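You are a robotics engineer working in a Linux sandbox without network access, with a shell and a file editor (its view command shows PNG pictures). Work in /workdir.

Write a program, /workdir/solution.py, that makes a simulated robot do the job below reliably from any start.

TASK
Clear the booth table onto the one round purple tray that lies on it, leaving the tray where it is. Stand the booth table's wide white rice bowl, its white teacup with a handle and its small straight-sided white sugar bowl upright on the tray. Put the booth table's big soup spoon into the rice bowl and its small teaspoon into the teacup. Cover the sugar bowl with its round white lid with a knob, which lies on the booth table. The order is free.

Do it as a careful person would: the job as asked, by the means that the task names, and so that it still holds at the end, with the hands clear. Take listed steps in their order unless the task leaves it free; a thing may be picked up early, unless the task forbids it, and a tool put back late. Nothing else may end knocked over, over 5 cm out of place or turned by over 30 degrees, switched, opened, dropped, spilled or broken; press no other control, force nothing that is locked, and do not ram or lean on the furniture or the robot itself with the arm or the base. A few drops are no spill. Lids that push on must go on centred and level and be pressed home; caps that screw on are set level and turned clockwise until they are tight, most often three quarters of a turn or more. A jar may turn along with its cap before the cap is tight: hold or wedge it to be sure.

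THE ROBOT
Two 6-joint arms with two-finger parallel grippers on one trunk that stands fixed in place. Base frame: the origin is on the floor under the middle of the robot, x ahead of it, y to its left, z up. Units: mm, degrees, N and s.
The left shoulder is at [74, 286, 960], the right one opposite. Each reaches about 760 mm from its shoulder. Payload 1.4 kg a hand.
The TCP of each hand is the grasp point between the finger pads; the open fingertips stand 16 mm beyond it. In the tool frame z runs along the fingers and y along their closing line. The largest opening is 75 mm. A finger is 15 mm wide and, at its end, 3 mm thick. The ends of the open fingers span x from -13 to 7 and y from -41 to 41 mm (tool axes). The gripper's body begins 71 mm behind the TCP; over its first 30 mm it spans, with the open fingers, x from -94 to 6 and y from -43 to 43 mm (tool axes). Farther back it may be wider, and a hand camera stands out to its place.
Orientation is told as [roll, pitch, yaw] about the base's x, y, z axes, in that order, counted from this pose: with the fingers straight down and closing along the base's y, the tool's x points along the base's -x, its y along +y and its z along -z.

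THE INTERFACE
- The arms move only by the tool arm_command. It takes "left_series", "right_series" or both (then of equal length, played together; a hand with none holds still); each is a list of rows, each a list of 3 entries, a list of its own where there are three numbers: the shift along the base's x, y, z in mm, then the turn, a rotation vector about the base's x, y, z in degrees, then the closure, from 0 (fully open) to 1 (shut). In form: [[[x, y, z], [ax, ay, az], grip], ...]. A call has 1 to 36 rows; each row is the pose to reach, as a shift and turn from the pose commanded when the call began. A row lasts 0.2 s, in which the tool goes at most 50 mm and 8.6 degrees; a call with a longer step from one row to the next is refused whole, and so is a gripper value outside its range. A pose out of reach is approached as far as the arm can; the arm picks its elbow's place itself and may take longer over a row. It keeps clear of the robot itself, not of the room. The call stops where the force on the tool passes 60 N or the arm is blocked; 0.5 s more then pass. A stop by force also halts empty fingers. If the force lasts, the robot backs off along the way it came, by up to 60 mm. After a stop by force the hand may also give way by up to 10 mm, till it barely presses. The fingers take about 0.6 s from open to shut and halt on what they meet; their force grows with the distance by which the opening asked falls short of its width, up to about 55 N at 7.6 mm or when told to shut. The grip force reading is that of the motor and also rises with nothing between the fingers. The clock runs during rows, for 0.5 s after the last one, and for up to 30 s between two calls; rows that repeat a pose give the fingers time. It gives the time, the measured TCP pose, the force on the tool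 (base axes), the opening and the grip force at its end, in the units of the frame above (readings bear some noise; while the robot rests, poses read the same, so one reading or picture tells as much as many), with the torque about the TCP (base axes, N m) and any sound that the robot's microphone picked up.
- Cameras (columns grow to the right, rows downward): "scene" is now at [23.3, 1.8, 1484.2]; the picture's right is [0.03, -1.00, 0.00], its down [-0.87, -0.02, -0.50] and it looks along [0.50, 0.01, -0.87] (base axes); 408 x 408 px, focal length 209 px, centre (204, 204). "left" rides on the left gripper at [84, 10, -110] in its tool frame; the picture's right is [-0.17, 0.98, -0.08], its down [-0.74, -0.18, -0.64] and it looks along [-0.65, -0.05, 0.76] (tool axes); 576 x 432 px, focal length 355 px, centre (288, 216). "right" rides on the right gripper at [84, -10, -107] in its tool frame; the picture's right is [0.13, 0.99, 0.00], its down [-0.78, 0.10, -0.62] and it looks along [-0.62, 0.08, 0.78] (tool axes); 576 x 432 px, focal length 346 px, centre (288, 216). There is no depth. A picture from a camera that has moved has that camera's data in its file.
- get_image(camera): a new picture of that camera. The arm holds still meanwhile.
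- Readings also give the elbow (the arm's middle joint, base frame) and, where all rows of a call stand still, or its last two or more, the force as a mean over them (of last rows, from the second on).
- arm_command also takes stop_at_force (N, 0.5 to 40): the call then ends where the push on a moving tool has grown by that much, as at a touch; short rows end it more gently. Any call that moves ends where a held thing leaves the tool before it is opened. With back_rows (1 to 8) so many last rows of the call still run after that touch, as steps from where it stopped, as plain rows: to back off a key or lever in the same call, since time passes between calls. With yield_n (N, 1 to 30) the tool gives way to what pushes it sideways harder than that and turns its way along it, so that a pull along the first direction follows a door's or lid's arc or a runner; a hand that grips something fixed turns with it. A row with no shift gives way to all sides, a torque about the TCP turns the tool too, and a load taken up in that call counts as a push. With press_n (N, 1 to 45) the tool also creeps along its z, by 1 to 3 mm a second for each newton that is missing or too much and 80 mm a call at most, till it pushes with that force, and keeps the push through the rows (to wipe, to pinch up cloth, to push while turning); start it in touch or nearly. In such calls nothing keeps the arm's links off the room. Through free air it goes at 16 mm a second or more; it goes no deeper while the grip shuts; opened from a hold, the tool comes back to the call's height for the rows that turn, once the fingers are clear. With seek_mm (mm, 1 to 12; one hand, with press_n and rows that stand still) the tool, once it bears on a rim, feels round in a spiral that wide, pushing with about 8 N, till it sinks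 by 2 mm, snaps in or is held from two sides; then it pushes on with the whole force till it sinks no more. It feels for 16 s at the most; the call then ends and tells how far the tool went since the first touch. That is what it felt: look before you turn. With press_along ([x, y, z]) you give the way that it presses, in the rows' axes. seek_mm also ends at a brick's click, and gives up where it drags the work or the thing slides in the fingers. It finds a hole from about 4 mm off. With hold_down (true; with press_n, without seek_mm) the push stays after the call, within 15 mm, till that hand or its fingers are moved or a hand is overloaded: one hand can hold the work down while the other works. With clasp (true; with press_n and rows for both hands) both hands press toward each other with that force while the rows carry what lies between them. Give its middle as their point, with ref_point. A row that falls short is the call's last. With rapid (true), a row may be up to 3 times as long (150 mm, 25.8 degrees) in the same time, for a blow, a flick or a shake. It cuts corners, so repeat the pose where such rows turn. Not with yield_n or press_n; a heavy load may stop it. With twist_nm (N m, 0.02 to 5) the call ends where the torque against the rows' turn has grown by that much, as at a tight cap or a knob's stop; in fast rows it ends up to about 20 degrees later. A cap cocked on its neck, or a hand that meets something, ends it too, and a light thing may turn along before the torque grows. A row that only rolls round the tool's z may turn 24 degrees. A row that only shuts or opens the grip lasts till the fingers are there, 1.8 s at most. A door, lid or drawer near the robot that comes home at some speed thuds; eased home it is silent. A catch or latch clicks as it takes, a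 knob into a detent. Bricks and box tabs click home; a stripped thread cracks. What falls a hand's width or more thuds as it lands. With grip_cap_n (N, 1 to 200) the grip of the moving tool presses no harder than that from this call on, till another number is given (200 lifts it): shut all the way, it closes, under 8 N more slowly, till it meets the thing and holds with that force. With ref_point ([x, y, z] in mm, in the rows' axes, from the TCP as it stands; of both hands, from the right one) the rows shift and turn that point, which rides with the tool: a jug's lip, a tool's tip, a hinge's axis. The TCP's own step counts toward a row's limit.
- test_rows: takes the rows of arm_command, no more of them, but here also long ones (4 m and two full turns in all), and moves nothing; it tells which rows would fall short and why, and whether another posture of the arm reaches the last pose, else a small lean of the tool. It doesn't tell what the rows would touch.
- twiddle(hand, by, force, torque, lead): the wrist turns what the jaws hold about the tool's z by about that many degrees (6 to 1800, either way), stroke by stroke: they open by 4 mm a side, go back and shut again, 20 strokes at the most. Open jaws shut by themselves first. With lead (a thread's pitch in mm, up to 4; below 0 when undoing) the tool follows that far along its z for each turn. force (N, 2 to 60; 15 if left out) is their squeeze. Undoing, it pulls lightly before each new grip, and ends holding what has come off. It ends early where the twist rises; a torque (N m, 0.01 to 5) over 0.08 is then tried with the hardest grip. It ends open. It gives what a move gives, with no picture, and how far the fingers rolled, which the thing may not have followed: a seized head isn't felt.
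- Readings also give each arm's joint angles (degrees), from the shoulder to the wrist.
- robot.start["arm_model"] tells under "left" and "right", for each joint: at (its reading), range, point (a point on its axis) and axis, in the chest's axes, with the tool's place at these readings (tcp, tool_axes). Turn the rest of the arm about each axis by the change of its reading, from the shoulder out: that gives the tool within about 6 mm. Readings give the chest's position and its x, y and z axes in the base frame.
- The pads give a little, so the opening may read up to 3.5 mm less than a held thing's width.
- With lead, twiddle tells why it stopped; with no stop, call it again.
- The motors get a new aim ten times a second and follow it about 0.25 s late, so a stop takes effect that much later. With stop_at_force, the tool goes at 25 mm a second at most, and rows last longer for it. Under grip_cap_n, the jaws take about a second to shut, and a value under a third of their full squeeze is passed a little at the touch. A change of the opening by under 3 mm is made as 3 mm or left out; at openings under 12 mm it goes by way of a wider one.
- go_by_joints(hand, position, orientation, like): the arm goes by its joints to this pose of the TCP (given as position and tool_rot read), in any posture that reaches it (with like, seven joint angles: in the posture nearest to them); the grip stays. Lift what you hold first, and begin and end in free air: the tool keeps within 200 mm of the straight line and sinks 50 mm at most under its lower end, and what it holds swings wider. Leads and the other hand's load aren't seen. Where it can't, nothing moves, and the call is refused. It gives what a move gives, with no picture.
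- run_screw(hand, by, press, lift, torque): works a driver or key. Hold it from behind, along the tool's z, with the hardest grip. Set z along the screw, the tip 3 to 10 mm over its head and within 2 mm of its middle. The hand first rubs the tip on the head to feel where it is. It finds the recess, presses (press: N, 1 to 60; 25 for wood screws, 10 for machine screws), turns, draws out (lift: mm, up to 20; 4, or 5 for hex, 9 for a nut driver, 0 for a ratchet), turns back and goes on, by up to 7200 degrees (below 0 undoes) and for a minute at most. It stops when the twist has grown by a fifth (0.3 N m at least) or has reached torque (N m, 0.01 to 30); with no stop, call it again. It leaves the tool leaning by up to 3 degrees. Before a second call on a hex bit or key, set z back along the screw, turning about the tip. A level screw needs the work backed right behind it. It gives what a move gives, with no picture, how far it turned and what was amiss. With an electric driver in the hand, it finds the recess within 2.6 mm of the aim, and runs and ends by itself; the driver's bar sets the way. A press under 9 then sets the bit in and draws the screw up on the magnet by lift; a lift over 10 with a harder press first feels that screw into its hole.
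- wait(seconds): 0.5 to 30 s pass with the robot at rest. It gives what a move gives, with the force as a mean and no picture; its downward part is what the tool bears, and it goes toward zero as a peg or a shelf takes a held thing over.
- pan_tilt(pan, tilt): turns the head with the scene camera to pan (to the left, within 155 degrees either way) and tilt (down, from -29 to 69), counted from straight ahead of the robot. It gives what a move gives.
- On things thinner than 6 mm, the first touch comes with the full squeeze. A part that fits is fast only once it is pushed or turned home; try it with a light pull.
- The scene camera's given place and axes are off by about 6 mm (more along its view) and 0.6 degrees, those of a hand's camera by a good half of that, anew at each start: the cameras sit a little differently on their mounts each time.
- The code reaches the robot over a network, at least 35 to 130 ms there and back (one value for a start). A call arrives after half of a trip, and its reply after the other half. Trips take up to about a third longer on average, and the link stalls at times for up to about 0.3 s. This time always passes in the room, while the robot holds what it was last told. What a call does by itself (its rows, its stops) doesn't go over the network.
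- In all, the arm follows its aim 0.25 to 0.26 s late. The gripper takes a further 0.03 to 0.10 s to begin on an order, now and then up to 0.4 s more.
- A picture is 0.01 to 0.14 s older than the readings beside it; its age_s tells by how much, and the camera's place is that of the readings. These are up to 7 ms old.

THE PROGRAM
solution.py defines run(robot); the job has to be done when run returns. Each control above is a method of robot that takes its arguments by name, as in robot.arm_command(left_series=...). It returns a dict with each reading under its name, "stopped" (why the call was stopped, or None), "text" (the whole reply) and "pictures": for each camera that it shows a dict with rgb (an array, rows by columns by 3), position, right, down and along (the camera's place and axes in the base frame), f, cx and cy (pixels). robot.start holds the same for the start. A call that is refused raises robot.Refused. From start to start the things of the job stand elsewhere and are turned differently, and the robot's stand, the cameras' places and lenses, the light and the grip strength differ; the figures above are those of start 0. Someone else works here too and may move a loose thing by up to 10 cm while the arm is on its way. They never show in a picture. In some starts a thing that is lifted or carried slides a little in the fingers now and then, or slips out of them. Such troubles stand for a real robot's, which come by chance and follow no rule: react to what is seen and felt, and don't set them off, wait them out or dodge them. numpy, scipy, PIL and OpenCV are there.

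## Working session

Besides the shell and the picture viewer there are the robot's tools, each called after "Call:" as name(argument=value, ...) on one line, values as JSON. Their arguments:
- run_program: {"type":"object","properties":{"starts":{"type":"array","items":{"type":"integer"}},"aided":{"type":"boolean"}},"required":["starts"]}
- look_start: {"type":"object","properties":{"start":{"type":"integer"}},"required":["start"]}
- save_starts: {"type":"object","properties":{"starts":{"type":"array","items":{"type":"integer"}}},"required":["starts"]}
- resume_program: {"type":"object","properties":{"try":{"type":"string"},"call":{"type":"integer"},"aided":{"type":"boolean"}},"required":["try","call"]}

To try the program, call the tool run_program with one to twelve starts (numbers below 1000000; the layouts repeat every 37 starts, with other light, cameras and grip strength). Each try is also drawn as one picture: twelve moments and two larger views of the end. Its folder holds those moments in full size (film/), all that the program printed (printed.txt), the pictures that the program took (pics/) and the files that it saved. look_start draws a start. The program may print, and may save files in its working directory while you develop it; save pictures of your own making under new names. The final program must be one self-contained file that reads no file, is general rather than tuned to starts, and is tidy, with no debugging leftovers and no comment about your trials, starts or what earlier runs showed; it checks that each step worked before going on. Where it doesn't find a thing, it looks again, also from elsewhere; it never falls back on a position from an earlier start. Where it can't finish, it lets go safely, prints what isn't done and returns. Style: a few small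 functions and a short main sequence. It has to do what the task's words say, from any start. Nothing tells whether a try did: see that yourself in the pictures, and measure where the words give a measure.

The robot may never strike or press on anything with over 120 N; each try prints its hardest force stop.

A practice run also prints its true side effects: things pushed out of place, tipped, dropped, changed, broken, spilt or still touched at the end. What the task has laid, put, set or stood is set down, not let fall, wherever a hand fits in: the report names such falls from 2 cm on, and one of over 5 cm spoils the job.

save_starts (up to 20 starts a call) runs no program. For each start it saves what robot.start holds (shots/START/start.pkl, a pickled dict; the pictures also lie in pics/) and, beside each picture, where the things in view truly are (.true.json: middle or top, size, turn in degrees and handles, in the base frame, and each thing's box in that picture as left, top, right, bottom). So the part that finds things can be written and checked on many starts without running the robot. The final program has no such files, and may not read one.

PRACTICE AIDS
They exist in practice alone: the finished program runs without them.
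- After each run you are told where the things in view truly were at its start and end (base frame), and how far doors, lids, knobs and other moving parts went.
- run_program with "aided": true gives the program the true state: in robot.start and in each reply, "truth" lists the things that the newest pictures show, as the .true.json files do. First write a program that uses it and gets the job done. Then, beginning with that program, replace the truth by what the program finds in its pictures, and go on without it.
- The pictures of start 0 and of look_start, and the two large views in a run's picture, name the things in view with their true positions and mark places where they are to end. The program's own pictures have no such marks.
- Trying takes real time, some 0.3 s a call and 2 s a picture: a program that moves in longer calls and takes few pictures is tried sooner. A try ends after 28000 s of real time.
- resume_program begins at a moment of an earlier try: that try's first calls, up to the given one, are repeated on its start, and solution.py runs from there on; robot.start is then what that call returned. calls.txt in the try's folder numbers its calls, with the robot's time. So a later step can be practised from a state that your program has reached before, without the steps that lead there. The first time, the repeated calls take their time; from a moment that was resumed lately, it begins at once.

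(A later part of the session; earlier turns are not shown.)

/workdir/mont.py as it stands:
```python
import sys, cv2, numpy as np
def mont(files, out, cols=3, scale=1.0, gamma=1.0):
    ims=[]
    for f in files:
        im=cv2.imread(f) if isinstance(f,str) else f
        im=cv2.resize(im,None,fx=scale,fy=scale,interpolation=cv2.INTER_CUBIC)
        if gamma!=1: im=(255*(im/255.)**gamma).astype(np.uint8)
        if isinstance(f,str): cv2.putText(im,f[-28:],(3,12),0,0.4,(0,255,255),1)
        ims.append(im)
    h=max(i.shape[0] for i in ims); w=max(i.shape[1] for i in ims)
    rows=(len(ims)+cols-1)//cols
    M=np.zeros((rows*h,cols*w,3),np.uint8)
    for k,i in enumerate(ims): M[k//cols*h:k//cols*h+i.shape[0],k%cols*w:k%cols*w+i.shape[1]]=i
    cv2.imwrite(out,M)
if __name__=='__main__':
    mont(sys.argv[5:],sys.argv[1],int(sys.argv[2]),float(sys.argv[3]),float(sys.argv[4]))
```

```bash
cd /workdir && cat src/d_see.py src/c_arm.py
```

```text
# ---------------------------------------------------------------- seeing

def box_corners(low, high):
    return np.array(list(itertools.product(*zip(low, high))), float)


def hand_hulls(pose, opening):
    """The corners of convex bodies that cover the gripper's body and its fingers."""
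    finger = np.vstack([box_corners((-12, -1, 16), (6, 5, 17)), box_corners((-60, -1, -72), (6, 34, -52))])
    hulls = [box_corners((-94, -opening / 2 - 36, -105), (6, opening / 2 + 30, -62))]
    return [carried(pose, hull) for hull in hulls + [(finger + (0, opening / 2, 0)) * (1, side, 1) for side in (-1, 1)]]


class View:
    """A picture, its camera, and the part of it that the robot does not hide."""

    def __init__(self, picture, hulls=()):
        self.axes = np.transpose([picture["right"], picture["down"], picture["along"]])
        self.eye, self.f = np.array(picture["position"]), picture["f"]
        self.centre = np.array([picture["cx"], picture["cy"]]) - 0.5
        self.rgb = np.asarray(picture["rgb"], np.float32) + 4
        self.light = np.log(self.rgb.mean(2))
        self.shown = np.ones(self.light.shape, np.float32)
        for hull in [box_corners(PLATE_MIDDLE - PLATE_HALF, PLATE_MIDDLE + PLATE_HALF), *hulls]:
            self.hide(hull)

    def hide(self, hull):
        points = np.linspace(hull[:, None], hull[None], 30).reshape(-1, 3)
        points = points[(points - self.eye) @ self.axes[:, 2] > 10]
        if len(points):
            cv2.fillConvexPoly(self.shown, cv2.convexHull(np.int32(self.pixels(points))), 0)

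    def pixels(self, points):
        local = ((points - self.eye).reshape(-1, 3) @ self.axes).reshape(points.shape)
        return local[..., :2] * (self.f / np.maximum(local[..., 2:], 1)) + self.centre

    def scale(self, point):
        """The size of a pixel at this point."""
        return max((point - self.eye) @ self.axes[:, 2], 50) / self.f

    def sample(self, image, points):
        pixels = np.float32(self.pixels(points)).reshape(1, -1, 2)
        parts = [cv2.remap(image, pixels[:, k:k + 30000], None, cv2.INTER_LINEAR) for k in range(0, pixels.shape[1], 30000)]
        return np.hstack(parts).reshape(points.shape[:-1] + image.shape[2:])

    def edges(self, blur, purple=False, contrast=0.07):
        """For each pixel, the way its edge runs in space with the bright side to the left, and whether it is shown."""
        light = np.log(self.rgb) @ (0.7, -1.0, 0.3) if purple else self.light
        down, right = (ndimage.gaussian_filter(light, blur, order) for order in ((1, 0), (0, 1)))
        v, u = (np.indices(light.shape) - self.centre[::-1, None, None]) / self.f
        way = np.cross(np.dstack([u, v, np.ones_like(u)]), np.dstack([right, down, -right * u - down * v])) @ self.axes.T
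        slope = np.hypot(right, down) * blur * 2.5
        way *= (self.shown * slope / (slope + contrast) / (norm(way) + 1e-9))[..., None]
        return np.float32(np.dstack([way, self.shown]))


def curve(points, swell, bright, both_sides=False):
    """Rows (point, tangent, swell, bright) of an outline that has the thing to its left and lies swell outside the points."""
    tangents = np.gradient(points, axis=0, edge_order=2)
    rows = np.column_stack(np.broadcast_arrays(*points.T, *tangents.T, swell, bright, both_sides))
    return np.vstack([rows, rows * (1, 1, 1, -1, -1, -1, 1, 1, 1)]) if both_sides else rows


def handle_line(name, count):
    """Points along a spoon's arched handle, from its end to its neck."""
    shape, part = SHAPES[name], np.linspace(0, 1, count)
    end, neck = shape.handle[0] - shape.length / 2, shape.length / 2 - 2 * shape.head[0] - 4
    return np.column_stack([end + part * (neck - end), 0 * part, 3 + (shape.top - 5) * np.sin(2.3 * part)])


def outline_of(name, detail=1):
    """The edges by which a thing is known, in its own axes."""
    shape, ring = SHAPES[name], level_vector(np.arange(0, 360, 15 / detail))
    if name in SPOONS:
        handle = handle_line(name, 12 * detail)
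        width = np.interp(np.linspace(0, 1, len(handle)), (0.2, 1), shape.handle)
        head = (ring * (*shape.head, 0) + (shape.length / 2 - shape.head[0], 0, 0.55 * shape.top))[::2]
        tip = shape.handle[0] * level_vector(np.linspace(140, 220, 1 + 2 * detail)) + handle[0]
        return np.vstack([curve(handle, width, 0, True), curve(head, 0, 0), curve(tip, 0, 0)])
    rim = curve(shape.rim * ring + shape.height * UP, shape.lip, 1, name in DISHES)
    return np.vstack([rim, curve(5.5 * ring[::3] + KNOB_HEIGHT * UP, 4.5, 0)]) if name == "lid" else rim


def evidence(view, edges, outline, poses, shifts=np.zeros(3)):
    """How well the edges bear out an outline at each of the poses, from 0 to 1; what is hidden counts little."""
    points, tangents = carried(poses, outline[:, :3]), outline[:, 3:6] @ np.swapaxes(poses[..., :3, :3], -1, -2)
    rays = unit(points - view.eye)
    outward = unit(np.cross(rays, tangents))
    found = view.sample(edges, points + outline[:, 6:7] * outward + shifts)
    along = np.einsum("...k,...k", found[..., :3], np.cross(outward, rays))
    either = 2 * np.abs(along) - 1.15 * np.sqrt(np.einsum("...k,...k", found[..., :3], found[..., :3]))
    return np.where(outline[:, 7], along, either).mean(-1) / (0.7 * found[..., 3].mean(-1) + 0.3)


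def blurred(outline, blur):
    """The outline as a picture with this blur shows it: the two sides of thin parts move apart."""
    out = outline.copy()
    out[:, 6] = np.where(out[:, 8], (out[:, 6] ** 4 + blur ** 4) ** 0.25, out[:, 6])
    return out


def peaks(points, scores, spacing, count):
    """The indices of the best points that keep this spacing."""
    found, left = [], np.argsort(-scores)
    while len(left) and len(found) < count:
        found.append(left[0])
        left = left[norm(points[left] - points[left[0]]) > spacing]
    return found


def search(view, name, poses, shifts, step, count):
    """The likeliest poses of a thing among these poses under these shifts, which lie step apart."""
    scale = view.scale(place(poses[0]) + shifts.mean(0))
    blur = max(0.55 * step / scale, 0.7)
    edges, outline = view.edges(blur, name == "tray"), blurred(outline_of(name), np.hypot(blur, 0.6) * scale)
    parts = np.array_split(shifts[:, None, None], 1 + len(shifts) * len(poses) // 2000)
    scores = np.vstack([evidence(view, edges, outline, poses, part) for part in parts])
    return [shifted(poses[scores[k].argmax()], shifts[k]) for k in peaks(shifts, scores.max(1), 25, count)]


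def fit(view, name, pose, spread):
    """The score and the pose near this one that suits the picture best; spread is how far it may be off in each of six ways."""
    scale, random = view.scale(place(pose)), np.random.default_rng(0)
    mean, cover = np.zeros(6), np.eye(6)
    for blur in np.clip(np.array([2.2, 1.2, 1.0]) / scale, 0.7, (9, 9, 1.2)):
        edges, outline = view.edges(blur, name == "tray"), blurred(outline_of(name, 3), np.hypot(blur, 0.6) * scale)
        middle, cover = outline[:, :3].mean(0), 2 * cover
        for _ in range(6):
            draws = np.vstack([mean, random.multivariate_normal(mean, cover, 200)])
            steps = draws * spread
            poses = pose @ frame(middle + steps[:, :3], "XYZ", *steps[:, 3:].T) @ frame(-middle)
            scores = evidence(view, edges, outline, poses) - 0.003 * (draws[:, 2:5] ** 2).sum(1)
            best = draws[np.argsort(-scores)[:25]]
            mean, cover = best.mean(0), (best - mean).T @ (best - mean) / len(best)
    return scores.max(), poses[scores.argmax()]


def find(view, name, near, reach, turn=180):
    """The score and pose of a thing in a hand's picture, within this reach and turn of a pose."""
    if name in SPOONS:
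        poses, heights, spread = near @ frame((0, 0, 0), "Z", np.arange(-turn, turn, 5)), (0,), (5, 2, 6, 0, 2, 3)
    else:
        poses, heights, spread = near[None], (-14, -5, 4, 13, 22), (4, 4, 6, 3, 3, 0)
    step = 6 if name == "tray" else 3
    guesses = search(view, name, poses, grid(0, reach, step, heights), step, 3)
    return best_of(fit(view, name, guess, spread) for guess in guesses)


def best_of(found):
    return max(found, key=lambda pair: pair[0])


def find_tray(view):
    """The score and pose of the purple tray within the robot's reach, in the head's picture."""
    guesses = search(view, "tray", frame([(300, 0, TABLE_HEIGHT)]), grid(0, 900, 15, (-40, 0, 40)), 15, 3)
    return best_of(fit(view, "tray", guess, (8, 8, 30, 0, 0, 0)) for guess in guesses)


def turn_by_handle(view, cup):
    """The score of the teacup's handle, and the cup's pose with its x axis along the handle."""
    scale = view.scale(place(cup))
    outline = blurred(curve(np.linspace((48, 0, 52), (64, 0, 48), 8), 4.0, 1, True), 1.3 * scale)
    poses = cup @ frame((0, 0, 0), "Z", np.arange(0, 360, 1.5))
    scores = evidence(view, view.edges(1.2), outline, poses)
    return scores.max(), poses[scores.argmax()]


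def marks_in(view, near):
    """How much each pixel stands out from its surroundings, from 0 to 1."""
    ground = np.log(cv2.medianBlur(np.uint8(view.rgb - 4), 2 * int(20 / view.scale(near) + 4) + 1) + 4.0)
    square = ((np.log(view.rgb) - ground) ** 2).mean(2)
    return np.float32(square / (square + 0.25 ** 2)) * view.shown


def spoon_marks(view, marks, name, poses):
    """How much the picture shows a thin mark with a head on plain ground at each of the poses."""
    shape, ring, margin = SHAPES[name], level_vector(np.arange(0, 360, 60.0)), 8 + 2.5 * view.scale(place(poses).mean(0))
    head = np.array([shape.length / 2 - shape.head[0], 0, 0.6 * shape.top])
    handle = handle_line(name, 10)
    body = carried(poses, np.vstack([handle, head + 0.6 * ring * (*shape.head, 0)]))
    ground = carried(poses, np.vstack([handle[:8:2] + (0, margin, 0), handle[:8:2] - (0, margin, 0), handle[0] - (margin + 5, 0, 0),
                                       head + np.delete(ring, 3, 0) * (shape.head[0] + margin, shape.head[1] + margin, 0)]))
    light, shown = view.sample(view.light, ground), view.sample(view.shown, ground) + 1e-3
    usual = np.average(light, 1, shown)
    uneven = np.average(view.sample(marks, ground) + 2 * np.abs(light - usual[:, None]), 1, shown)
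    return view.sample(marks, body).mean(1) / (0.7 * view.sample(view.shown, body).mean(1) + 0.3) - uneven


def round_spots(view, world, name, points, count):
    """The likeliest scores and poses of a dish or the lid in the head's picture."""
    points = points[clearance(world, frame(points), np.array([(0, 0, 20, 20)]), (name,), table=False) > 0]
    if name == "lid":
        light = view.sample(ndimage.uniform_filter(view.light, 7), points + 15 * UP)
        points = points[light >= np.percentile(light, 75)]
    guesses = search(view, name, frame([points.mean(0)]), points - points.mean(0), 5, count)
    return sorted((fit(view, name, guess, (3, 3, 0, 0, 0, 0)) for guess in guesses), key=lambda pair: -pair[0])


def spoon_spots(view, world, name, points, count):
    """The likeliest scores and poses of a spoon in the head's picture."""
    marks = marks_in(view, points.mean(0))
    poses = standing(points[view.sample(ndimage.maximum_filter(marks, 3), points + 8 * UP) > 0.4], 9)
    poses = poses[clearance(world, poses, thing_balls(name)[::2], (name,), table=False) > -4]
    scores = spoon_marks(view, marks, name, poses) if len(poses) else np.empty(0)
    return [(scores[k], poses[k]) for k in peaks(place(poses), scores, 90, count)]


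# ---------------------------------------------------------------- moving

class Arm:
    """One arm, with the pose that it is told to take (aim) and the one that it reads (pose)."""

    def __init__(self, robot, hand):
        self.robot, self.hand, self.opening = robot, hand, MAX_OPENING
        self.read(robot.start)
        self.aim = self.bound_for = self.pose
        camera = robot.start["pictures"][hand]
        beside_fingers = unit(np.array(camera["along"]) - 0.23 * np.array(camera["down"]))
        self.sight = carried(np.linalg.inv(self.pose), camera["position"] + np.outer((0, 290), beside_fingers))

    def read(self, reply):
        self.pose = frame(reply[self.hand + "_position"], "xyz", *reply[self.hand + "_tool_rot"]) @ tool((0, 0, 0), 0, 0, 0)
        self.width, self.elbow = reply[self.hand + "_grip_width"], np.array(reply[self.hand + "_elbow"])

    def holds(self):
        return self.opening == 0 and self.width > 0.8

    def view(self):
        return View(self.robot.get_image(camera=self.hand)["pictures"][self.hand], hand_hulls(self.pose, self.width))

    def hulls(self):
        """The corners of convex bodies that cover the arm."""
        joints = [SHOULDERS[self.hand], self.elbow, carried(self.pose, 1.4 * WRIST_IN_TOOL[None])[0], place(self.pose)]
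        boxes = [box_corners(joint - 40, joint + 40) for joint in joints]
        return [np.vstack(pair) for pair in zip(boxes, boxes[1:])]

    def send(self, poses):
        """One call with a row for each pose; a stop ends the step."""
        rows = [[(place(pose) - place(self.aim)).tolist(), turn_between(self.aim, pose).tolist(),
                 1 - self.opening / MAX_OPENING] for pose in poses]
        reply = self.robot.arm_command(**{self.hand + "_series": rows})
        self.read(reply)
        self.aim = poses[-1]
        if reply["stopped"] or "out of reach" in reply["text"] or norm(place(self.aim) - place(self.pose)) > 45:
            self.aim = self.pose
            raise Failed("the %s arm stopped: %s" % (self.hand, reply["stopped"] or "it fell short"))

    def follow(self, path, pace):
        """Moves the aim along the poses, gently at both ends."""
        path = np.concatenate([self.aim[None], path])
        shifts, turns = np.diff(place(path), axis=0), turn_between(path[:-1], path[1:])
        length = np.r_[0, np.cumsum(np.maximum(norm(shifts) / 46, norm(turns) / 8.2) / pace + 1e-9)]
        count = int(np.ceil(length[-1])) + 2
        speed = np.minimum(np.minimum(np.arange(count), np.arange(count)[::-1]) + 1, 3)
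        marks = np.interp(np.cumsum(speed) / speed.sum() * length[-1], length, np.arange(len(path)))
        legs = np.minimum(marks.astype(int), len(shifts) - 1)
        poses = [stepped(path[k], part * shifts[k], part * turns[k]) for k, part in zip(legs, marks - legs)]
        for first in range(0, count, 36):
            self.send(poses[first:first + 36])

    def ease(self, target, pace=0.2):
        """Goes straight to a pose close by, with each joint's aim ahead by as much as friction holds it back."""
        now, aim, goal = joints_of(self.hand, np.array([self.pose, self.aim, *within_reach(self.hand, target[None])]))
        moves = np.minimum(np.abs(goal - now) / 0.15, 1)
        lead = moves * np.sign(goal - now) * JOINT_LAG + (1 - moves) * np.clip(aim - now, -JOINT_LAG, JOINT_LAG)
        self.follow(shifted(pose_of(self.hand, goal + lead), SAG * UP)[None], pace)

    def travel(self, world, target, load=(), skip=(), pace=1.0):
        self.bound_for = target
        balls = np.vstack([hand_balls(max(self.width, self.opening)), *load])
        self.follow(plan_path(world, self.hand, self.aim, target, balls, skip), pace)

    def grip(self, opening):
        self.opening = min(opening, MAX_OPENING)
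        self.send([self.aim] * 3)

    def touch_down(self, target, beyond, step=4.0):
        """Sinks to the target and at most so far beyond it; tells whether the hand came to bear on something."""
        least = np.inf
        for height in np.arange(3 * step, -beyond - 1, -step):
            self.ease(shifted(target, height * UP))
            behind = self.pose[2, 3] - target[2, 3] - height
            least = min(least, behind, 2.0)
            if behind > least + 5.0:
                return True
        return False
```

```bash
cd /workdir && cat src/e_job.py src/dev.py; cat lab.py sl.py simplan.py
```

```text
# ---------------------------------------------------------------- looking about

class Booth:
    """The robot, its arms and what it knows of the table."""

    def __init__(self, robot):
        self.robot, self.world, self.done = robot, World(), set()
        self.facing = robot.start["head pan, tilt"][0]
        self.arms = {hand: Arm(robot, hand) for hand in SHOULDERS}
        self.arm = self.arms["right"]
        self.overview = None

    def park(self, arm):
        """Lifts an arm out of the way of the head's view and of the other arm."""
        side = np.sign(SHOULDERS[arm.hand][1])
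        toward = max(side * self.facing, 0)
        way = np.clip(self.facing + side * (70 + toward), -135, 135)
        rest = tool(SHOULDERS[arm.hand] + (370 + 2 * toward) * level_vector(way) + 120 * UP, way, 0, 30)
        if apart(arm.aim, rest) > 30:
            arm.travel(self.world, rest)

    def use(self, hand):
        for arm in self.arms.values():
            if arm.hand != hand:
                self.park(arm)
        self.arm = self.arms[hand]
        return self.arm


def work_area(world, step):
    """Points at the table's height round the tray that a hand can reach."""
    points = grid(place(world.poses["tray"]), 760, step)
    return points[np.min([norm((points - shoulder)[:, :2]) for shoulder in SHOULDERS.values()], 0) < 760]


def survey(booth):
    """Looks from the head for the tray and the open dishes."""
    for arm in booth.arms.values():
        booth.park(arm)
    for pan, tilt in ((0, 60), (0, 50), (40, 55), (-40, 55)):
        booth.robot.pan_tilt(pan=booth.facing + pan, tilt=tilt)
        picture = booth.robot.get_image(camera="scene")["pictures"]["scene"]
        booth.overview = View(picture, [hull for arm in booth.arms.values() for hull in arm.hulls()])
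        score, tray = find_tray(booth.overview)
        if score > 0.42:
            booth.world.shift(place(tray) - place(booth.world.poses.setdefault("tray", tray)))
            return spot_dishes(booth)
    raise Failed("the tray is not in sight")


def spot_dishes(booth):
    """Shares out the rims in the head's picture among the dishes that have no lid or spoon yet."""
    world = booth.world
    names = [home for name, home in HOMES.items() if name not in booth.done]
    before = {name: world.poses.pop(name, np.eye(4)) for name in names}
    spots = [round_spots(booth.overview, world, name, work_area(world, 5), 3) + [(0.42, None)] for name in names]

    def worth(choice):
        poses = [pose for _, pose in choice if pose is not None]
        return sum(score for score, _ in choice) - sum(apart(a, b) < 70 for a, b in itertools.combinations(poses, 2))

    for name, (score, pose) in zip(names, max(itertools.product(*spots), key=worth)):
        note("survey", name, score, pose)
        if pose is not None:
            world.poses[name] = frame(place(pose) + TRAY_FLOOR * UP * on_tray(world, pose), "Z", heading(before[name][:3, 0]))


def on_tray(world, pose):
    return apart(pose, world.poses["tray"]) < SHAPES["tray"].rim


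def look(booth, point, hands=tuple(SHOULDERS), like=None):
    """A picture of a point from the hand that sees it best, if possible turned like the given pose."""
    plans = {hand: plan_look(booth.world, hand, booth.arms[hand].sight, point, like) for hand in hands}
    hand = min(plans, key=lambda hand: plans[hand][0] + 0.2 * (hand != booth.arm.hand))
    if not np.isfinite(plans[hand][0]):
        raise Failed("no hand can look there")
    arm = booth.use(hand)
    arm.opening = MAX_OPENING
    arm.travel(booth.world, plans[hand][1])
    return arm.view()


def middle_of(name, pose):
    """The middle of a thing's rim or of a spoon."""
    return carried(pose, (8.0 if name in SPOONS else SHAPES[name].height) * UP[None])[0]


def observe(world, view, name, reach, turn=180):
    """Finds a resting thing in a hand's picture and brings the world in line; gives how far it was off."""
    known = world.poses[name]
    score, pose = find(view, name, known, reach, turn)
    note("observe", name, score, pose, view)
    if score < LEAST_SCORE.get(name, 0.42):
        raise Failed("the %s is not where it was" % name)
    yaw = heading((pose if name in SPOONS else known)[:3, 0])
    shift = middle_of(name, pose) - middle_of(name, known)
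    if name not in SPOONS:
        world.shift(shift if norm(shift[:2]) < 40 else shift * UP)
    world.poses[name] = frame(place(known) + shift, "Z", yaw)
    return max(norm(shift[:2]), abs(wrap(yaw - heading(known[:3, 0]))))


def inspect(booth, name, hands=tuple(SHOULDERS), like=None):
    """Looks at a resting thing from above; gives how far it was off, in mm or degrees."""
    world, known = booth.world, booth.world.poses[name]
    view = look(booth, middle_of(name, known), hands, like)
    off = observe(world, view, name, 60)
    if name == "teacup" and "teaspoon" not in booth.done:
        score, world.poses[name] = turn_by_handle(view, world.poses[name])
        note("handle", name, score, world.poses[name])
    return max(off, norm(turn_between(known, world.poses[name])))


def seek(booth, name):
    """Finds a thing: a hand looks at the likely spots in the head's picture, then all over the table."""
    world = booth.world
    spots = (spoon_spots if name in SPOONS else round_spots)(booth.overview, world, name, work_area(world, 5), 4)
    elsewhere = [frame(point) for point in work_area(world, 110) if norm(point - place(world.poses["tray"])) < 600]
    for spot in [pose for _, pose in spots]:
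        world.poses[name] = spot
        try:
            inspect(booth, name)
            return
        except Failed:
            del world.poses[name]
    raise Failed("the %s is nowhere to be seen" % name)


def bare_places(world):
    """The places beside the tray that lie between things on the table, and so on the table too."""
    ring = level_vector(np.arange(0, 360, 45.0))
    corners = np.vstack([place(pose) + ring * getattr(SHAPES[name], "radius", 15) for name, pose in world.poses.items()])
    points = work_area(world, 50)
    inside = spatial.Delaunay(np.vstack([corners, world.bare])[:, :2]).find_simplex(points[:, :2]) >= 0
    return points[inside & (norm(points - place(world.poses["tray"])) > 260)]


# ---------------------------------------------------------------- taking and leaving

def take(booth, move):
    """Lines the fingers up over a thing, grips it and lifts it."""
    world, arm, name = booth.world, booth.arm, move.name
    arm.opening, hover = GRASP_OPENING, (25 if name in SPOONS else 36) * UP
    arm.travel(world, shifted(world.poses[name] @ move.grasp, hover))
    if observe(world, arm.view(), name, 30, 25) > 22:
        raise Failed("the %s has moved" % name)
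    arm.ease(shifted(world.poses[name] @ move.grasp, 0.8 * hover))
    if observe(world, arm.view(), name, 15, 15) > 12:
        raise Failed("the %s has moved" % name)
    grasp = world.poses[name] @ move.grasp
    if name in SPOONS:
        if not arm.touch_down(grasp, 24):
            raise Failed("the fingers did not meet the table at the %s" % name)
        grasp[2, 3] = arm.pose[2, 3] + 1
    arm.ease(grasp)
    arm.grip(0)
    note("gripped %.1f" % arm.width, name, 0, arm.pose @ np.linalg.inv(move.hold))
    if not arm.holds():
        raise Failed("the fingers missed the %s" % name)
    world.poses[name] = grasp @ np.linalg.inv(move.hold)
    arm.ease(shifted(grasp, 22 * UP))


def hold_on(arm, name, hold, view=None):
    """The hold as it is now; a round thing is measured in the fingers."""
    if not arm.holds():
        raise Failed("the %s has left the fingers" % name)
    if name in SPOONS:
        return hold
    view, pivots = view or arm.view(), frame((0, 0, 0), "XY", *combinations(range(-15, 16, 5), range(-24, 25, 4)))
    guesses = search(view, name, arm.pose @ pivots @ np.linalg.inv(hold), grid(0, 6, 3, range(-9, 10, 3)), 3, 1)
    score, pose = fit(view, name, guesses[0], (3, 3, 4, 4, 4, 0))
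    note("held", name, score, pose, view)
    if score < 0.35:
        raise Failed("the %s hangs badly in the fingers" % name)
    return np.linalg.inv(pose) @ arm.pose


def leaving_pose(arm, hold, goal, near):
    """The tool pose, about as near is turned, that brings the held thing's foot to the goal and as level as can be."""
    hangs = near @ np.linalg.inv(hold)
    for part in (1.0, 0.6, 0.3, 0.0):
        pose = stepped(hangs, place(goal) - place(hangs), part * tilt_between(hangs, goal)) @ hold
        if np.isfinite(strain(arm.hand, shifted(pose, 15 * UP))):
            break
    return pose


def carry(booth, name, hold, target):
    balls = thing_balls(name)
    load = np.column_stack([carried(np.linalg.inv(hold), balls[:, :3]), balls[:, 3]])
    booth.arm.travel(booth.world, target, [load], (name,), 0.6)


def let_go(arm, away):
    arm.grip(arm.width + 16)
    arm.ease(shifted(arm.pose, away))


def set_down(booth, move, hold, goal):
    """Stands or lays the held thing on the tray or the table."""
    arm, target = booth.arm, goal @ move.hold
    carry(booth, move.name, hold, shifted(leaving_pose(arm, hold, goal, target), 35 * UP))
    hold = hold_on(arm, move.name, hold)
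    target = leaving_pose(arm, hold, goal, target)
    arm.ease(shifted(target, 22 * UP))
    if not arm.touch_down(target, 28):
        raise Failed("the %s met nothing to stand on" % move.name)
    booth.world.poses[move.name] = goal
    note("down", move.name, 0, arm.pose @ np.linalg.inv(hold))
    arm.ease(shifted(arm.pose, 0.5 * UP))
    let_go(arm, 40 * UP)


def put_in(booth, move, goal):
    """Lowers the held spoon into its dish and leaves it leaning on the rim."""
    arm, target = booth.arm, goal @ move.hold
    carry(booth, move.name, move.hold, shifted(target, 70 * UP))
    hold_on(arm, move.name, move.hold)
    arm.ease(shifted(target, 25 * UP))
    touched = arm.touch_down(target, 8)
    note("down %s" % touched, move.name, 0, arm.pose @ np.linalg.inv(move.hold), arm.view())
    booth.world.poses[move.name] = goal
    let_go(arm, -40 * arm.pose[:3, 2])


def put_on(booth, move, hold, goal):
    """Brings the held lid in line with the sugar bowl's rim, both in one picture, and sets it on."""
    world, arm = booth.world, booth.arm
    target = leaving_pose(arm, hold, goal, goal @ move.hold)
    carry(booth, "lid", hold, shifted(target, 36 * UP))
    bowl = shifted(goal, -LID_SEAT * UP)
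    for reach, height in ((30, 20), (9, 15), (6, 15), (6, 15)):
        view = arm.view()
        hold = hold_on(arm, "lid", hold, view)
        view.hide(carried(arm.pose @ np.linalg.inv(hold), lid_hull()))
        score, bowl = find(view, "sugar bowl", bowl, reach)
        note("under", "sugar bowl", score, bowl, view)
        if score < 0.35:
            raise Failed("the sugar bowl is not under the lid")
        goal = bowl @ frame(LID_SEAT * UP)
        target = leaving_pose(arm, hold, goal, target)
        over = shifted(target, height * bowl[:3, 2])
        if reach < 9 and apart(over, arm.pose) < 1.2:
            break
        arm.ease(over)
    arm.ease(shifted(target, 7 * bowl[:3, 2]), 0.1)
    arm.ease(target, 0.1)
    note("down", "lid", 0, arm.pose @ np.linalg.inv(hold), arm.view())
    world.poses["lid"], world.poses["sugar bowl"] = goal, bowl
    let_go(arm, 30 * UP)
    view = arm.view()
    note("seated", "lid", *find(view, "lid", goal, 12), view)


def lid_hull():
    ring = level_vector(np.arange(0, 360, 20.0))
    return np.vstack([34 * ring, 40 * ring + 6 * UP, 40 * ring + 11 * UP, 11 * ring + 36 * UP])


def sight_goal(booth, move):
    """The goal as the moving hand sees it, by the tray or dish that the thing goes to."""
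    world, base = booth.world, HOMES.get(move.name, "tray")
    offset = place(move.goal) - place(world.poses[base])
    point = middle_of(base, world.poses[base]) + (0.6 * offset if base == "tray" else 0)
    observe(world, look(booth, point, [move.hand], move.goal @ move.hold), base, 45)
    return shifted(move.goal, place(world.poses[base]) + offset - place(move.goal))


def carry_out(booth, move):
    world, name, arm = booth.world, move.name, booth.use(move.hand)
    stop = place(move.goal) - place(world.poses[name])
    goal = sight_goal(booth, move) if move.final else None
    if inspect(booth, name, [move.hand], world.poses[name] @ move.grasp) > 35:
        raise Failed("the %s has moved" % name)
    take(booth, move)
    hold = hold_on(arm, name, move.hold)
    if not move.final:
        set_down(booth, move, hold, shifted(move.goal, place(world.poses[name]) + stop - place(move.goal)))
    elif name in DISHES:
        set_down(booth, move, hold, goal)
    elif name in SPOONS:
        put_in(booth, move, goal)
    else:
        put_on(booth, move, hold, goal)


def run(robot):
    booth = Booth(robot)
    world = booth.world
    for attempt in range(14):
        left = [name for name in DISHES + tuple(HOMES) if name not in booth.done]
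        if not left:
            break
        try:
            if attempt == 0 or last in DISHES + ("failed",):
                survey(booth)
                for name in DISHES + ("lid", "soup spoon", "teaspoon"):
                    if name not in world.poses:
                        seek(booth, name)
                if attempt == 0:
                    inspect(booth, "teacup")
                world.bare = bare_places(world)
            dishes = [name for name in left if name in DISHES]
            move = plan_dish(world, dishes) if dishes else plan_move(world, left[0], *seats_in(left[0], world.poses[HOMES[left[0]]]))
            say("MOVE", move.name, move.hand, "%.1f" % move.cost, "" if move.final else "RELAY", tool_angles(world.poses[move.name] @ move.grasp), tool_angles(move.goal @ move.hold))
            if not np.isfinite(move.cost):
                raise Failed("out of reach")
            carry_out(booth, move)
            last = move.name
            if move.final:
                booth.done.add(move.name)
        except Failed as error:
            say("FAILED", error)
            last = "failed"
            if booth.arm.holds():
                return
            world.failed.append(booth.arm.bound_for)
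            let_go(booth.arm, 30 * UP)
            if left[0] not in DISHES:
                world.poses.pop(left[0], None)
    for arm in booth.arms.values():
        booth.park(arm)


# ---------------------------------------------------------------- dev helpers
import pickle, os, time, traceback
np.set_printoptions(precision=1, suppress=True, linewidth=200)
NAMES={'used rice bowl':'rice bowl','used teacup':'teacup','sugar bowl':'sugar bowl','sugar bowl lid':'lid','used soup spoon':'soup spoon','teaspoon':'teaspoon','tray':'tray','serving tray':'tray'}
class Spy:
    def __init__(s,robot):
        s.r=robot; s.start=robot.start; s.Refused=robot.Refused; s.T={}; s.log=[]; s.last=robot.start; s.tag=''; s.n=0; s.trace=open('trace.txt','w'); s.note(robot.start); s.t0=time.time()
    def note(s,d):
        for t in d.get('truth',[]) or []:
            if t['name'] in NAMES: s.T[NAMES[t['name']]]=t
    def __getattr__(s,k):
        def f(**kw):
            d=getattr(s.r,k)(**kw); s.note(d); s.n+=1
            if k=='get_image':
                c=kw['camera']; p=dict(d['pictures'][c]); p.pop('rgb')
                s.log.append({**{a:b for a,b in s.last.items() if a not in('pictures','text')},'pictures':{c:p},'cam':c,'tag':s.tag,'T':dict(s.T),'n':s.n,'found':[]})
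                print(s.n,'image',c,s.tag,file=s.trace)
            elif 'left_position' in d:
                s.last=d
                for h in ('left','right'):
                    if h+'_series' in kw:
                        extra=[l for l in d['text'].split('\n') if not l.startswith(('left_','right_','time','chest','head','left joints','right joints'))]
                        print(s.n,d['time'],h[0],len(kw[h+'_series']),np.array(kw[h+'_series'][-1][0]),d[h+'_position'],d[h+'_tool_rot'],'F',d[h+'_wrist_force'],'w',d[h+'_grip_width'],d[h+'_grip_force'],extra or '',file=s.trace)
                        if extra: print('  !!',s.n,str(extra)[:200])
            s.trace.flush()
            return d
        return f
    def show(s,n):
        t=s.T.get(n); return t and (t.get('centre'),t['yaw'],t.get('tilt'),t.get('foot_top_z'))
    def save(s): pickle.dump(s.log,open('log.pkl','wb'))
def say(*a):
    print('#',SPY.n,*a,file=SPY.trace)
    if a[0]!='MOVE': print(SPY.n,*a)
def note(what,name,score,pose,view=None):
    if pose is None: return print('#  ',what,name,'none',file=SPY.trace)
    print('#  ',SPY.n,what,name,'%.2f'%score,carried(pose,SHAPES[name].top/2*UP[None])[0],'yaw %.0f'%heading(pose[:3,0]),'tilt',tilt_between(np.eye(4),pose)[:2],SPY.show(name) or '',file=SPY.trace)
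    if view is not None or what=='survey':
        SPY.log[-1]['found'].append((name,pose.copy(),score,what)); SPY.log[-1]['tag']+='%s %s %.2f '%(what,name,score)
def true_pose(name,t,z):
    c=np.array(t.get('centre',t.get('top'))); c[2]=t['foot_top_z'][0] if 'foot_top_z' in t else z
    if name=='teacup': c-=13*level_vector(t['yaw'])
    return frame(c,'Z',t['yaw'])
_run=globals().get('run')
def run(robot):
    global SPY
    SPY=Spy(robot)
    try: globals().get('main',_run)(SPY)
    finally: SPY.save(); print('real %.0fs'%(time.time()-SPY.t0))
import os
os.environ['OMP_NUM_THREADS']=os.environ['OPENBLAS_NUM_THREADS']='1'
import sys,time,glob,re
exec(''.join(open('src/%s.py'%f).read() for f in ('a_head','b_plan','c_arm','d_see','dev')))
from showlog import load,pic
from mont import mont
def hand_pose(e,h=None):
    h=h or e['cam']; return frame(e[h+'_position'],'xyz',*e[h+'_tool_rot'])@tool((0,0,0),0,0,0)
def view_of(e):
    return View(pic(e),hand_hulls(hand_pose(e),e[e['cam']+'_grip_width']) if e['cam']!='scene' else ())
def draw(v,items,text='',k=1,mask=True):
    im=(255*np.clip((v.rgb[...,::-1]-4)/np.percentile(v.rgb,99.5),0,1)**0.65).astype(np.uint8).copy()
    if mask: im[(cv2.dilate(v.shown,np.ones((2,2)))>v.shown)]=(255,0,255)
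    im=cv2.resize(im,None,fx=k,fy=k,interpolation=cv2.INTER_CUBIC)
    for n,P,col in items:
        o=outline_of(n,1) if isinstance(n,str) else n; p=carried(P,o[:,:3]); t=o[:,3:6]@P[:3,:3].T; p=p+o[:,6:7]*unit(np.cross(p-v.eye,t))
        for a,b in (v.pixels(p)+0.5)*k-0.5:
            if abs(a)<5000 and abs(b)<5000: cv2.circle(im,(int(round(a*16)),int(round(b*16))),20,col,-1,cv2.LINE_AA,4)
    if v.light.shape[0]!=v.light.shape[1]: im=im[::-1,::-1].copy()
    cv2.putText(im,text,(3,18),0,0.65,(0,255,255),2); return im
def tilt(P): return np.degrees(np.arccos(min(P[2,2],1)))
RUNS=sorted(glob.glob('runs/008_*'),key=lambda r:int(r.split('start')[1]))
from lab import *
ims=[]
for r in sys.argv[1].split(','):
  for r in sorted(glob.glob('runs/'+r)):
    for e in load(r):
        if re.search(sys.argv[2],f"#{e['n']} {e['cam']} {e['tag']}"):
            k=float(sys.argv[4]); im=draw(view_of(e),[(n,P,(0,255,0) if n!='lid' else (0,0,255)) for n,P,s,w in e['found']],'',k,False)
            cv2.putText(im,f"{r[14:]} #{e['n']} {e['tag']}",(3,14),0,0.5,(0,255,255),1); ims.append(im)
mont(ims[:24],'v/a.png',int(sys.argv[3])); print(len(ims))
import sys,time,json
exec(open('src/a_head.py').read()+open('src/b_plan.py').read())
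from truth import truth
NAMES={'used rice bowl':'rice bowl','used teacup':'teacup','sugar bowl':'sugar bowl','sugar bowl lid':'lid','used soup spoon':'soup spoon','teaspoon':'teaspoon','tray':'tray','serving tray':'tray'}
def world_of(T):
    z=min(t['foot_top_z'][0] for n,t in T.items() if n in NAMES and 'foot_top_z' in t); w=World()
    for n,t in T.items():
        if n in NAMES:
            c=np.array(t.get('centre',t.get('top'))); c[2]=z
            if 'cup' in n: c-=13*level_vector(t['yaw'])
            w.poses[NAMES[n]]=frame(c,'Z',t['yaw'])
    return w
def bare(w):
    P=np.vstack([place(p)+(SHAPES[n].radius if n not in SPOONS else 15)*level_vector(np.arange(0,360,45.)) for n,p in w.poses.items()])
    G=grid(place(w.poses['tray']),650,50); w.bare=G[(spatial.Delaunay(P[:,:2]).find_simplex(G[:,:2])>=0)&(norm(G-place(w.poses['tray']))>260)]
def desc(h,T): 
    a=tool_angles(T); o=place(T)-SHOULDERS[h]
    return 'r%d yaw%d side%d lean%d el%d'%(norm(o[:2]),wrap(a[0]-heading(o)),a[1],a[2],joints_of(h,T)[2])
def sim(w,verbose=True):
    todo=list(DISHES)+list(HOMES); worst=0; relays=0
    for it in range(14):
        if not todo: break
        d=[n for n in todo if n in DISHES]
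        m=plan_dish(w,d) if d else plan_move(w,todo[0],*seats_in(todo[0],w.poses[HOMES[todo[0]]]))
        if verbose or m.cost>5: print('   %-10s %-5s %5.1f %s | %s | %s | %d'%(m.name,m.hand,m.cost,'' if m.final else 'RELAY',desc(m.hand,w.poses[m.name]@m.grasp)+' at%d skew%d'%(m.hold[0,3],norm(turn_between(m.grasp,m.hold))),desc(m.hand,m.goal@m.hold),apart(m.goal,w.poses['tray'])))
        worst=max(worst,m.cost)
        if not np.isfinite(m.cost): break
        w.poses[m.name]=m.goal
        if m.final: todo.remove(m.name)
        else: relays+=1
    return worst,relays,todo
if __name__=='__main__':
    T=tool([400,100,800],30,10,20); print(np.abs(pose_of('left',joints_of('left',T))-T).max(),tool_angles(T))
    for s in eval(sys.argv[1]):
        T={}
        for k in (s,s+37,s+74): T.update(truth(k))
        if s==15: T['sugar bowl lid']={'centre':[259,-746,769],'yaw':-2}
        if s==19: T['teaspoon']={'centre':[560,200,769],'yaw':-2}
        w=world_of(T); bare(w); t=time.time()
        try: print(s,sim(w,len(sys.argv)>2),'%.1fs'%(time.time()-t))
        except Failed as e: print(s,e)
```

```bash
cd /workdir && ls runs | tail -30; grep "^#" runs/012_start1/trace.txt | cut -c1-220; cat showlog.py; cat truth.py
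```

```text
002_start1
004_start0
005_start0
006_start0
007_start0
007_start5
008_start1
008_start10
008_start13
008_start15
008_start2
008_start20
008_start26
008_start3
008_start4
008_start6
008_start7
008_start9
009_start0
009_start2
009_start41
010_start0
010_start2
010_start41
011_start0
011_start2
011_start41
012_start0
012_start1
#   4 survey sugar bowl 0.69 [ 478.9 -273.4  770.2] yaw 0 tilt [0. 0.] ([474.0, -260.0, 787.0], -34.0, 0, [755.0, 820.0])
#   4 survey teacup 0.73 [382.8 -68.2 768.7] yaw 0 tilt [0. 0.] ([370.0, -56.0, 786.0], 161.0, 0, [755.0, 817.0])
#   4 survey rice bowl 0.64 [486.3   6.8 767.7] yaw 0 tilt [0. 0.] ([481.0, 14.0, 785.0], 119.0, 0, [755.0, 815.0])
#   6 observe lid 0.74 [ 584.5 -379.3  767.5] yaw -0 tilt [-0.1  6.8] ([583.0, -373.0, 773.0], 39.0, 0, [755.0, 791.0])
#   9 observe soup spoon 0.58 [447.2 220.4 760.2] yaw -7 tilt [-0.1 -1.2] ([438.0, 206.0, 764.0], -5.0, 0, [755.0, 773.0])
#   11 observe teaspoon 0.50 [455.1 227.4 750.2] yaw -3 tilt [0.1 2. ] ([204.0, 51.0, 762.0], 5.0, 0, [755.0, 769.0])
#   13 observe teacup 0.77 [389.5 -53.1 796.8] yaw -0 tilt [ 2.5 -6.1] ([370.0, -56.0, 786.0], 161.0, 0, [755.0, 817.0])
#   13 handle teacup 0.60 [386.4 -54.3 796.6] yaw 154 tilt [0. 0.] ([370.0, -56.0, 786.0], 161.0, 0, [755.0, 817.0])
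# 13 MOVE sugar bowl right 0.5  [15. 10. 28.] [15. 10. 28.]
#   15 observe tray 0.53 [ 738.3 -133.9  769.7] yaw -0 tilt [ 0.1 -1. ] ([726.0, -125.0, 769.0], 48.0, 0, [755.0, 784.0])
#   17 observe sugar bowl 0.87 [ 484.  -267.   787.5] yaw 0 tilt [-0.3 -2.5] ([474.0, -260.0, 787.0], -34.0, 0, [755.0, 820.0])
#   19 observe sugar bowl 0.61 [ 477.7 -256.1  788.2] yaw -0 tilt [ 0.6 -1.8] ([474.0, -260.0, 787.0], -34.0, 0, [755.0, 820.0])
#   21 observe sugar bowl 0.54 [ 475.5 -256.8  788.5] yaw -0 tilt [ 0.2 -1.1] ([474.0, -260.0, 787.0], -34.0, 0, [755.0, 820.0])
#   23 gripped 6.9 sugar bowl 0.00 [ 472.9 -256.9  788.2] yaw -0 tilt [-0.2  0.1] ([474.0, -258.0, 788.0], -33.0, 0, [755.0, 820.0])
#   25 held sugar bowl 0.45 [ 496.2 -259.8  795.8] yaw -1 tilt [ 0.2 -3.3] ([469.0, -257.0, 805.0], -33.0, 2, [770.0, 839.0])
#   27 held sugar bowl 0.53 [ 611.7 -179.7  826.9] yaw -1 tilt [-0.1  1.7] ([590.0, -181.0, 836.0], -33.0, 6, [797.0, 875.0])
#   34 down sugar bowl 0.00 [ 620.6 -178.8  784.4] yaw -1 tilt [ 0.1 -0.2] ([598.0, -179.0, 793.0], -34.0, 4, [757.0, 830.0])
#   40 survey sugar bowl 0.71 [ 605.8 -191.6  769.9] yaw 0 tilt [0. 0.] ([596.0, -179.0, 791.0], -32.0, 0, [759.0, 824.0])
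#   40 survey teacup 0.73 [382.9 -68.3 768.4] yaw 0 tilt [0. 0.] ([370.0, -56.0, 786.0], 161.0, 0, [755.0, 817.0])
#   40 survey rice bowl 0.65 [486.6   6.6 767.4] yaw 0 tilt [0. 0.] ([481.0, 14.0, 785.0], 119.0, 0, [755.0, 815.0])
# 40 MOVE rice bowl right 0.0  [ 75. -18.   0.] [120. -18.   0.]
#   42 observe tray 0.42 [ 731.9 -123.3  771.1] yaw 0 tilt [1.6 0.3] ([726.0, -125.0, 769.0], 48.0, 0, [755.0, 784.0])
#   44 observe rice bowl 0.76 [489.6  24.2 789.6] yaw -0 tilt [ 3.6 -1.3] ([481.0, 14.0, 785.0], 119.0, 0, [755.0, 815.0])
#   46 observe rice bowl 0.59 [482.4  22.4 788. ] yaw -0 tilt [ 4.4 -0.2] ([481.0, 14.0, 785.0], 119.0, 0, [755.0, 815.0])
#   48 observe rice bowl 0.60 [481.4  21.9 789.5] yaw -0 tilt [ 3.8 -1.1] ([481.0, 14.0, 785.0], 119.0, 0, [755.0, 815.0])
#   50 gripped 8.8 rice bowl 0.00 [476.5  18.  782.5] yaw 0 tilt [-0.6  0.9] ([485.0, 12.0, 789.0], 120.0, 9, [746.0, 832.0])
#   52 held rice bowl 0.51 [484.1  17.8 807.1] yaw 2 tilt [  1.  -10.4] ([481.0, 12.0, 804.0], 120.0, 8, [763.0, 846.0])
#   54 held rice bowl 0.49 [637.1 -36.9 814.6] yaw 47 tilt [ 6.1 -6.2] ([633.0, -39.0, 813.0], 165.0, 4, [777.0, 849.0])
#   58 down rice bowl 0.00 [641.4 -33.9 793.3] yaw 47 tilt [ 6.5 -6.1] ([637.0, -36.0, 791.0], 165.0, 5, [755.0, 828.0])
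#   64 survey sugar bowl 0.72 [ 604.3 -191.1  771.9] yaw 0 tilt [0. 0.] ([596.0, -179.0, 791.0], -32.0, 0, [759.0, 824.0])
#   64 survey teacup 0.71 [382.1 -68.  770.4] yaw 0 tilt [0. 0.] ([370.0, -56.0, 786.0], 161.0, 0, [755.0, 817.0])
#   64 survey rice bowl 0.70 [645.8 -44.8 769.4] yaw 0 tilt [0. 0.] ([635.0, -36.0, 789.0], 167.0, 0, [759.0, 819.0])
# 64 MOVE teacup right 1.9  [79.5  5.  48. ] [-0.  5. 48.]
#   66 observe tray 0.48 [ 724.8 -120.7  779.6] yaw 0 tilt [-1.3 -0.7] ([726.0, -125.0, 769.0], 48.0, 0, [755.0, 784.0])
#   68 observe teacup 0.82 [388.3 -59.3 792.8] yaw 154 tilt [ 0.1 -1.5] ([370.0, -56.0, 786.0], 161.0, 0, [755.0, 817.0])
#   68 handle teacup 0.75 [387.6 -59.4 792.7] yaw 158 tilt [0. 0.] ([370.0, -56.0, 786.0], 161.0, 0, [755.0, 817.0])
#   70 observe teacup 0.51 [382.6 -55.2 789.1] yaw 158 tilt [-1.3 -0. ] ([370.0, -56.0, 786.0], 161.0, 0, [755.0, 817.0])
#   72 observe teacup 0.47 [379.2 -49.2 786.9] yaw 158 tilt [0.8 1. ] ([370.0, -56.0, 786.0], 161.0, 0, [755.0, 817.0])
#   74 gripped 6.3 teacup 0.00 [376.5 -47.6 788.7] yaw 157 tilt [0.6 1. ] ([371.0, -52.0, 786.0], 159.0, 1, [754.0, 819.0])
#   76 held teacup 0.47 [384.4 -56.9 804.2] yaw 150 tilt [-3.2 -3. ] ([372.0, -57.0, 802.0], 160.0, 4, [767.0, 836.0])
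#   78 held teacup 0.68 [ 729.4 -241.9  833.8] yaw 68 tilt [-1.5  0.3] ([716.0, -234.0, 827.0], 78.0, 2, [794.0, 859.0])
#   82 down teacup 0.00 [ 716.8 -248.3  798.8] yaw 67 tilt [-0.2  1.8] ([703.0, -240.0, 792.0], 77.0, 2, [759.0, 825.0])
#   88 survey sugar bowl 0.75 [ 602.2 -189.9  773.5] yaw 0 tilt [0. 0.] ([596.0, -179.0, 791.0], -32.0, 0, [759.0, 824.0])
#   88 survey teacup 0.76 [ 707.1 -264.8  772. ] yaw 0 tilt [0. 0.] ([701.0, -241.0, 790.0], 78.0, 0, [759.0, 821.0])
#   88 survey rice bowl 0.70 [644.4 -44.6 771. ] yaw 0 tilt [0. 0.] ([635.0, -36.0, 789.0], 167.0, 0, [759.0, 819.0])
# 88 MOVE lid right 0.4  [15.  0. 25.] [15.  0. 25.]
#   90 observe sugar bowl 0.87 [ 605.3 -180.3  795.1] yaw -0 tilt [ 0.2 -1.8] ([596.0, -179.0, 791.0], -32.0, 0, [759.0, 824.0])
#   92 observe lid 0.76 [ 588.9 -382.3  772.5] yaw -0 tilt [-2.3  0.3] ([583.0, -373.0, 773.0], 39.0, 0, [755.0, 791.0])
#   94 observe lid 0.82 [ 588.6 -371.6  772.6] yaw 0 tilt [-0.5 -1.4] ([583.0, -373.0, 773.0], 39.0, 0, [755.0, 791.0])
#   96 observe lid 0.82 [ 588.2 -371.3  771.7] yaw 0 tilt [-0.2 -1.9] ([583.0, -373.0, 773.0], 39.0, 0, [755.0, 791.0])
#   98 gripped 18.3 lid 0.00 [ 589.7 -371.4  775.4] yaw -0 tilt [ 0.  -0.4] ([585.0, -374.0, 774.0], 38.0, 1, [756.0, 793.0])
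#   100 held lid 0.61 [ 587.4 -372.8  790.6] yaw 0 tilt [-1.6  1.9] ([583.0, -374.0, 791.0], 39.0, 1, [772.0, 810.0])
#   102 held lid 0.61 [ 605.3 -180.6  878.7] yaw 0 tilt [ 1.3 -0.6] ([600.0, -186.0, 879.0], 39.0, 1, [859.0, 898.0])
#   102 under sugar bowl 0.64 [ 602.3 -171.6  792.7] yaw -0 tilt [ 2.  -0.8] ([596.0, -179.0, 791.0], -32.0, 0, [759.0, 824.0])
#   104 held lid 0.60 [ 599.3 -174.1  856.8] yaw -0 tilt [1.8 2.2] ([595.0, -180.0, 855.0], 38.0, 2, [835.0, 875.0])
#   104 under sugar bowl 0.49 [ 602.7 -171.7  791.7] yaw -0 tilt [ 1.4 -1. ] ([596.0, -179.0, 791.0], -32.0, 0, [759.0, 824.0])
#   106 held lid 0.60 [ 602.  -173.3  848.6] yaw 0 tilt [ 1.4 -0.8] ([596.0, -179.0, 847.0], 39.0, 3, [826.0, 868.0])
#   106 under sugar bowl 0.29 [ 589.5 -175.9  783.9] yaw -0 tilt [ 3.2 -3.7] ([596.0, -179.0, 791.0], -32.0, 0, [759.0, 824.0])
# 106 FAILED the sugar bowl is not under the lid
import sys,pickle,cv2,glob,re
from mont import mont
def load(r):
    L=pickle.load(open(r+'/log.pkl','rb')); F=sorted((f for f in glob.glob(r+'/pics/*.png') if not f.split('/')[-1].startswith('000_')),key=lambda f:int(f.split('/')[-1].split('_')[0]))
    for e,f in zip(L,F[-len(L):]): e['file']=f
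    return L
def pic(e):
    p=dict(e['pictures'][e['cam']]); p['rgb']=cv2.imread(e['file'])[...,::-1].copy(); return p
if __name__=='__main__':
    ims=[]
    for r in sys.argv[1].split(','):
        for i,e in enumerate(load('runs/'+r)):
            if re.search(sys.argv[2],f"#{e['n']} {e['cam']} {e['tag']}"):
                im=cv2.imread(e['file']); 
                if e['cam']!='scene': im=im[::-1,::-1].copy()
                cv2.putText(im,f"{r[9:]} #{e['n']} {e['tag']}",(3,16),0,0.6,(0,255,255),1); ims.append(im)
    mont(ims[:20],'v/a.png',int(sys.argv[3]),float(sys.argv[4]),0.65); print(len(ims))
import json,glob
def truth(s):
    T={}
    for f in glob.glob(f'shots/{s}/pics/*.true.json'):
        for t in json.load(open(f))['things']: T[t['name']]=t
    return T
if __name__=='__main__':
    import os
    S=sorted(int(s) for s in os.listdir('shots'))
    A={s:truth(s) for s in S}
    names=sorted({n for T in A.values() for n in T})
    for n in names:
        print(n)
        for s in S:
            t=A[s].get(n)
            if t: print('  ',s,[int(x) for x in t.get('centre',t.get('top'))],[int(x) for x in t['size']],int(t['yaw']),t.get('tilt'),t.get('foot_top_z',''))
```

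```bash
cd /workdir && python3 sl.py 012_start1 "held|under" 4 0.8; ls runs/012_start1; ls runs/012_start1/film
```

```text
10
calls.txt
film
film.png
log.pkl
pics
printed.txt
solution.py
trace.txt
00_0s.png
01_14s.png
02_30s.png
03_57s.png
04_67s.png
05_82s.png
06_104s.png
07_125s.png
08_132s.png
09_162s.png
10_179s.png
11_204s.png
```

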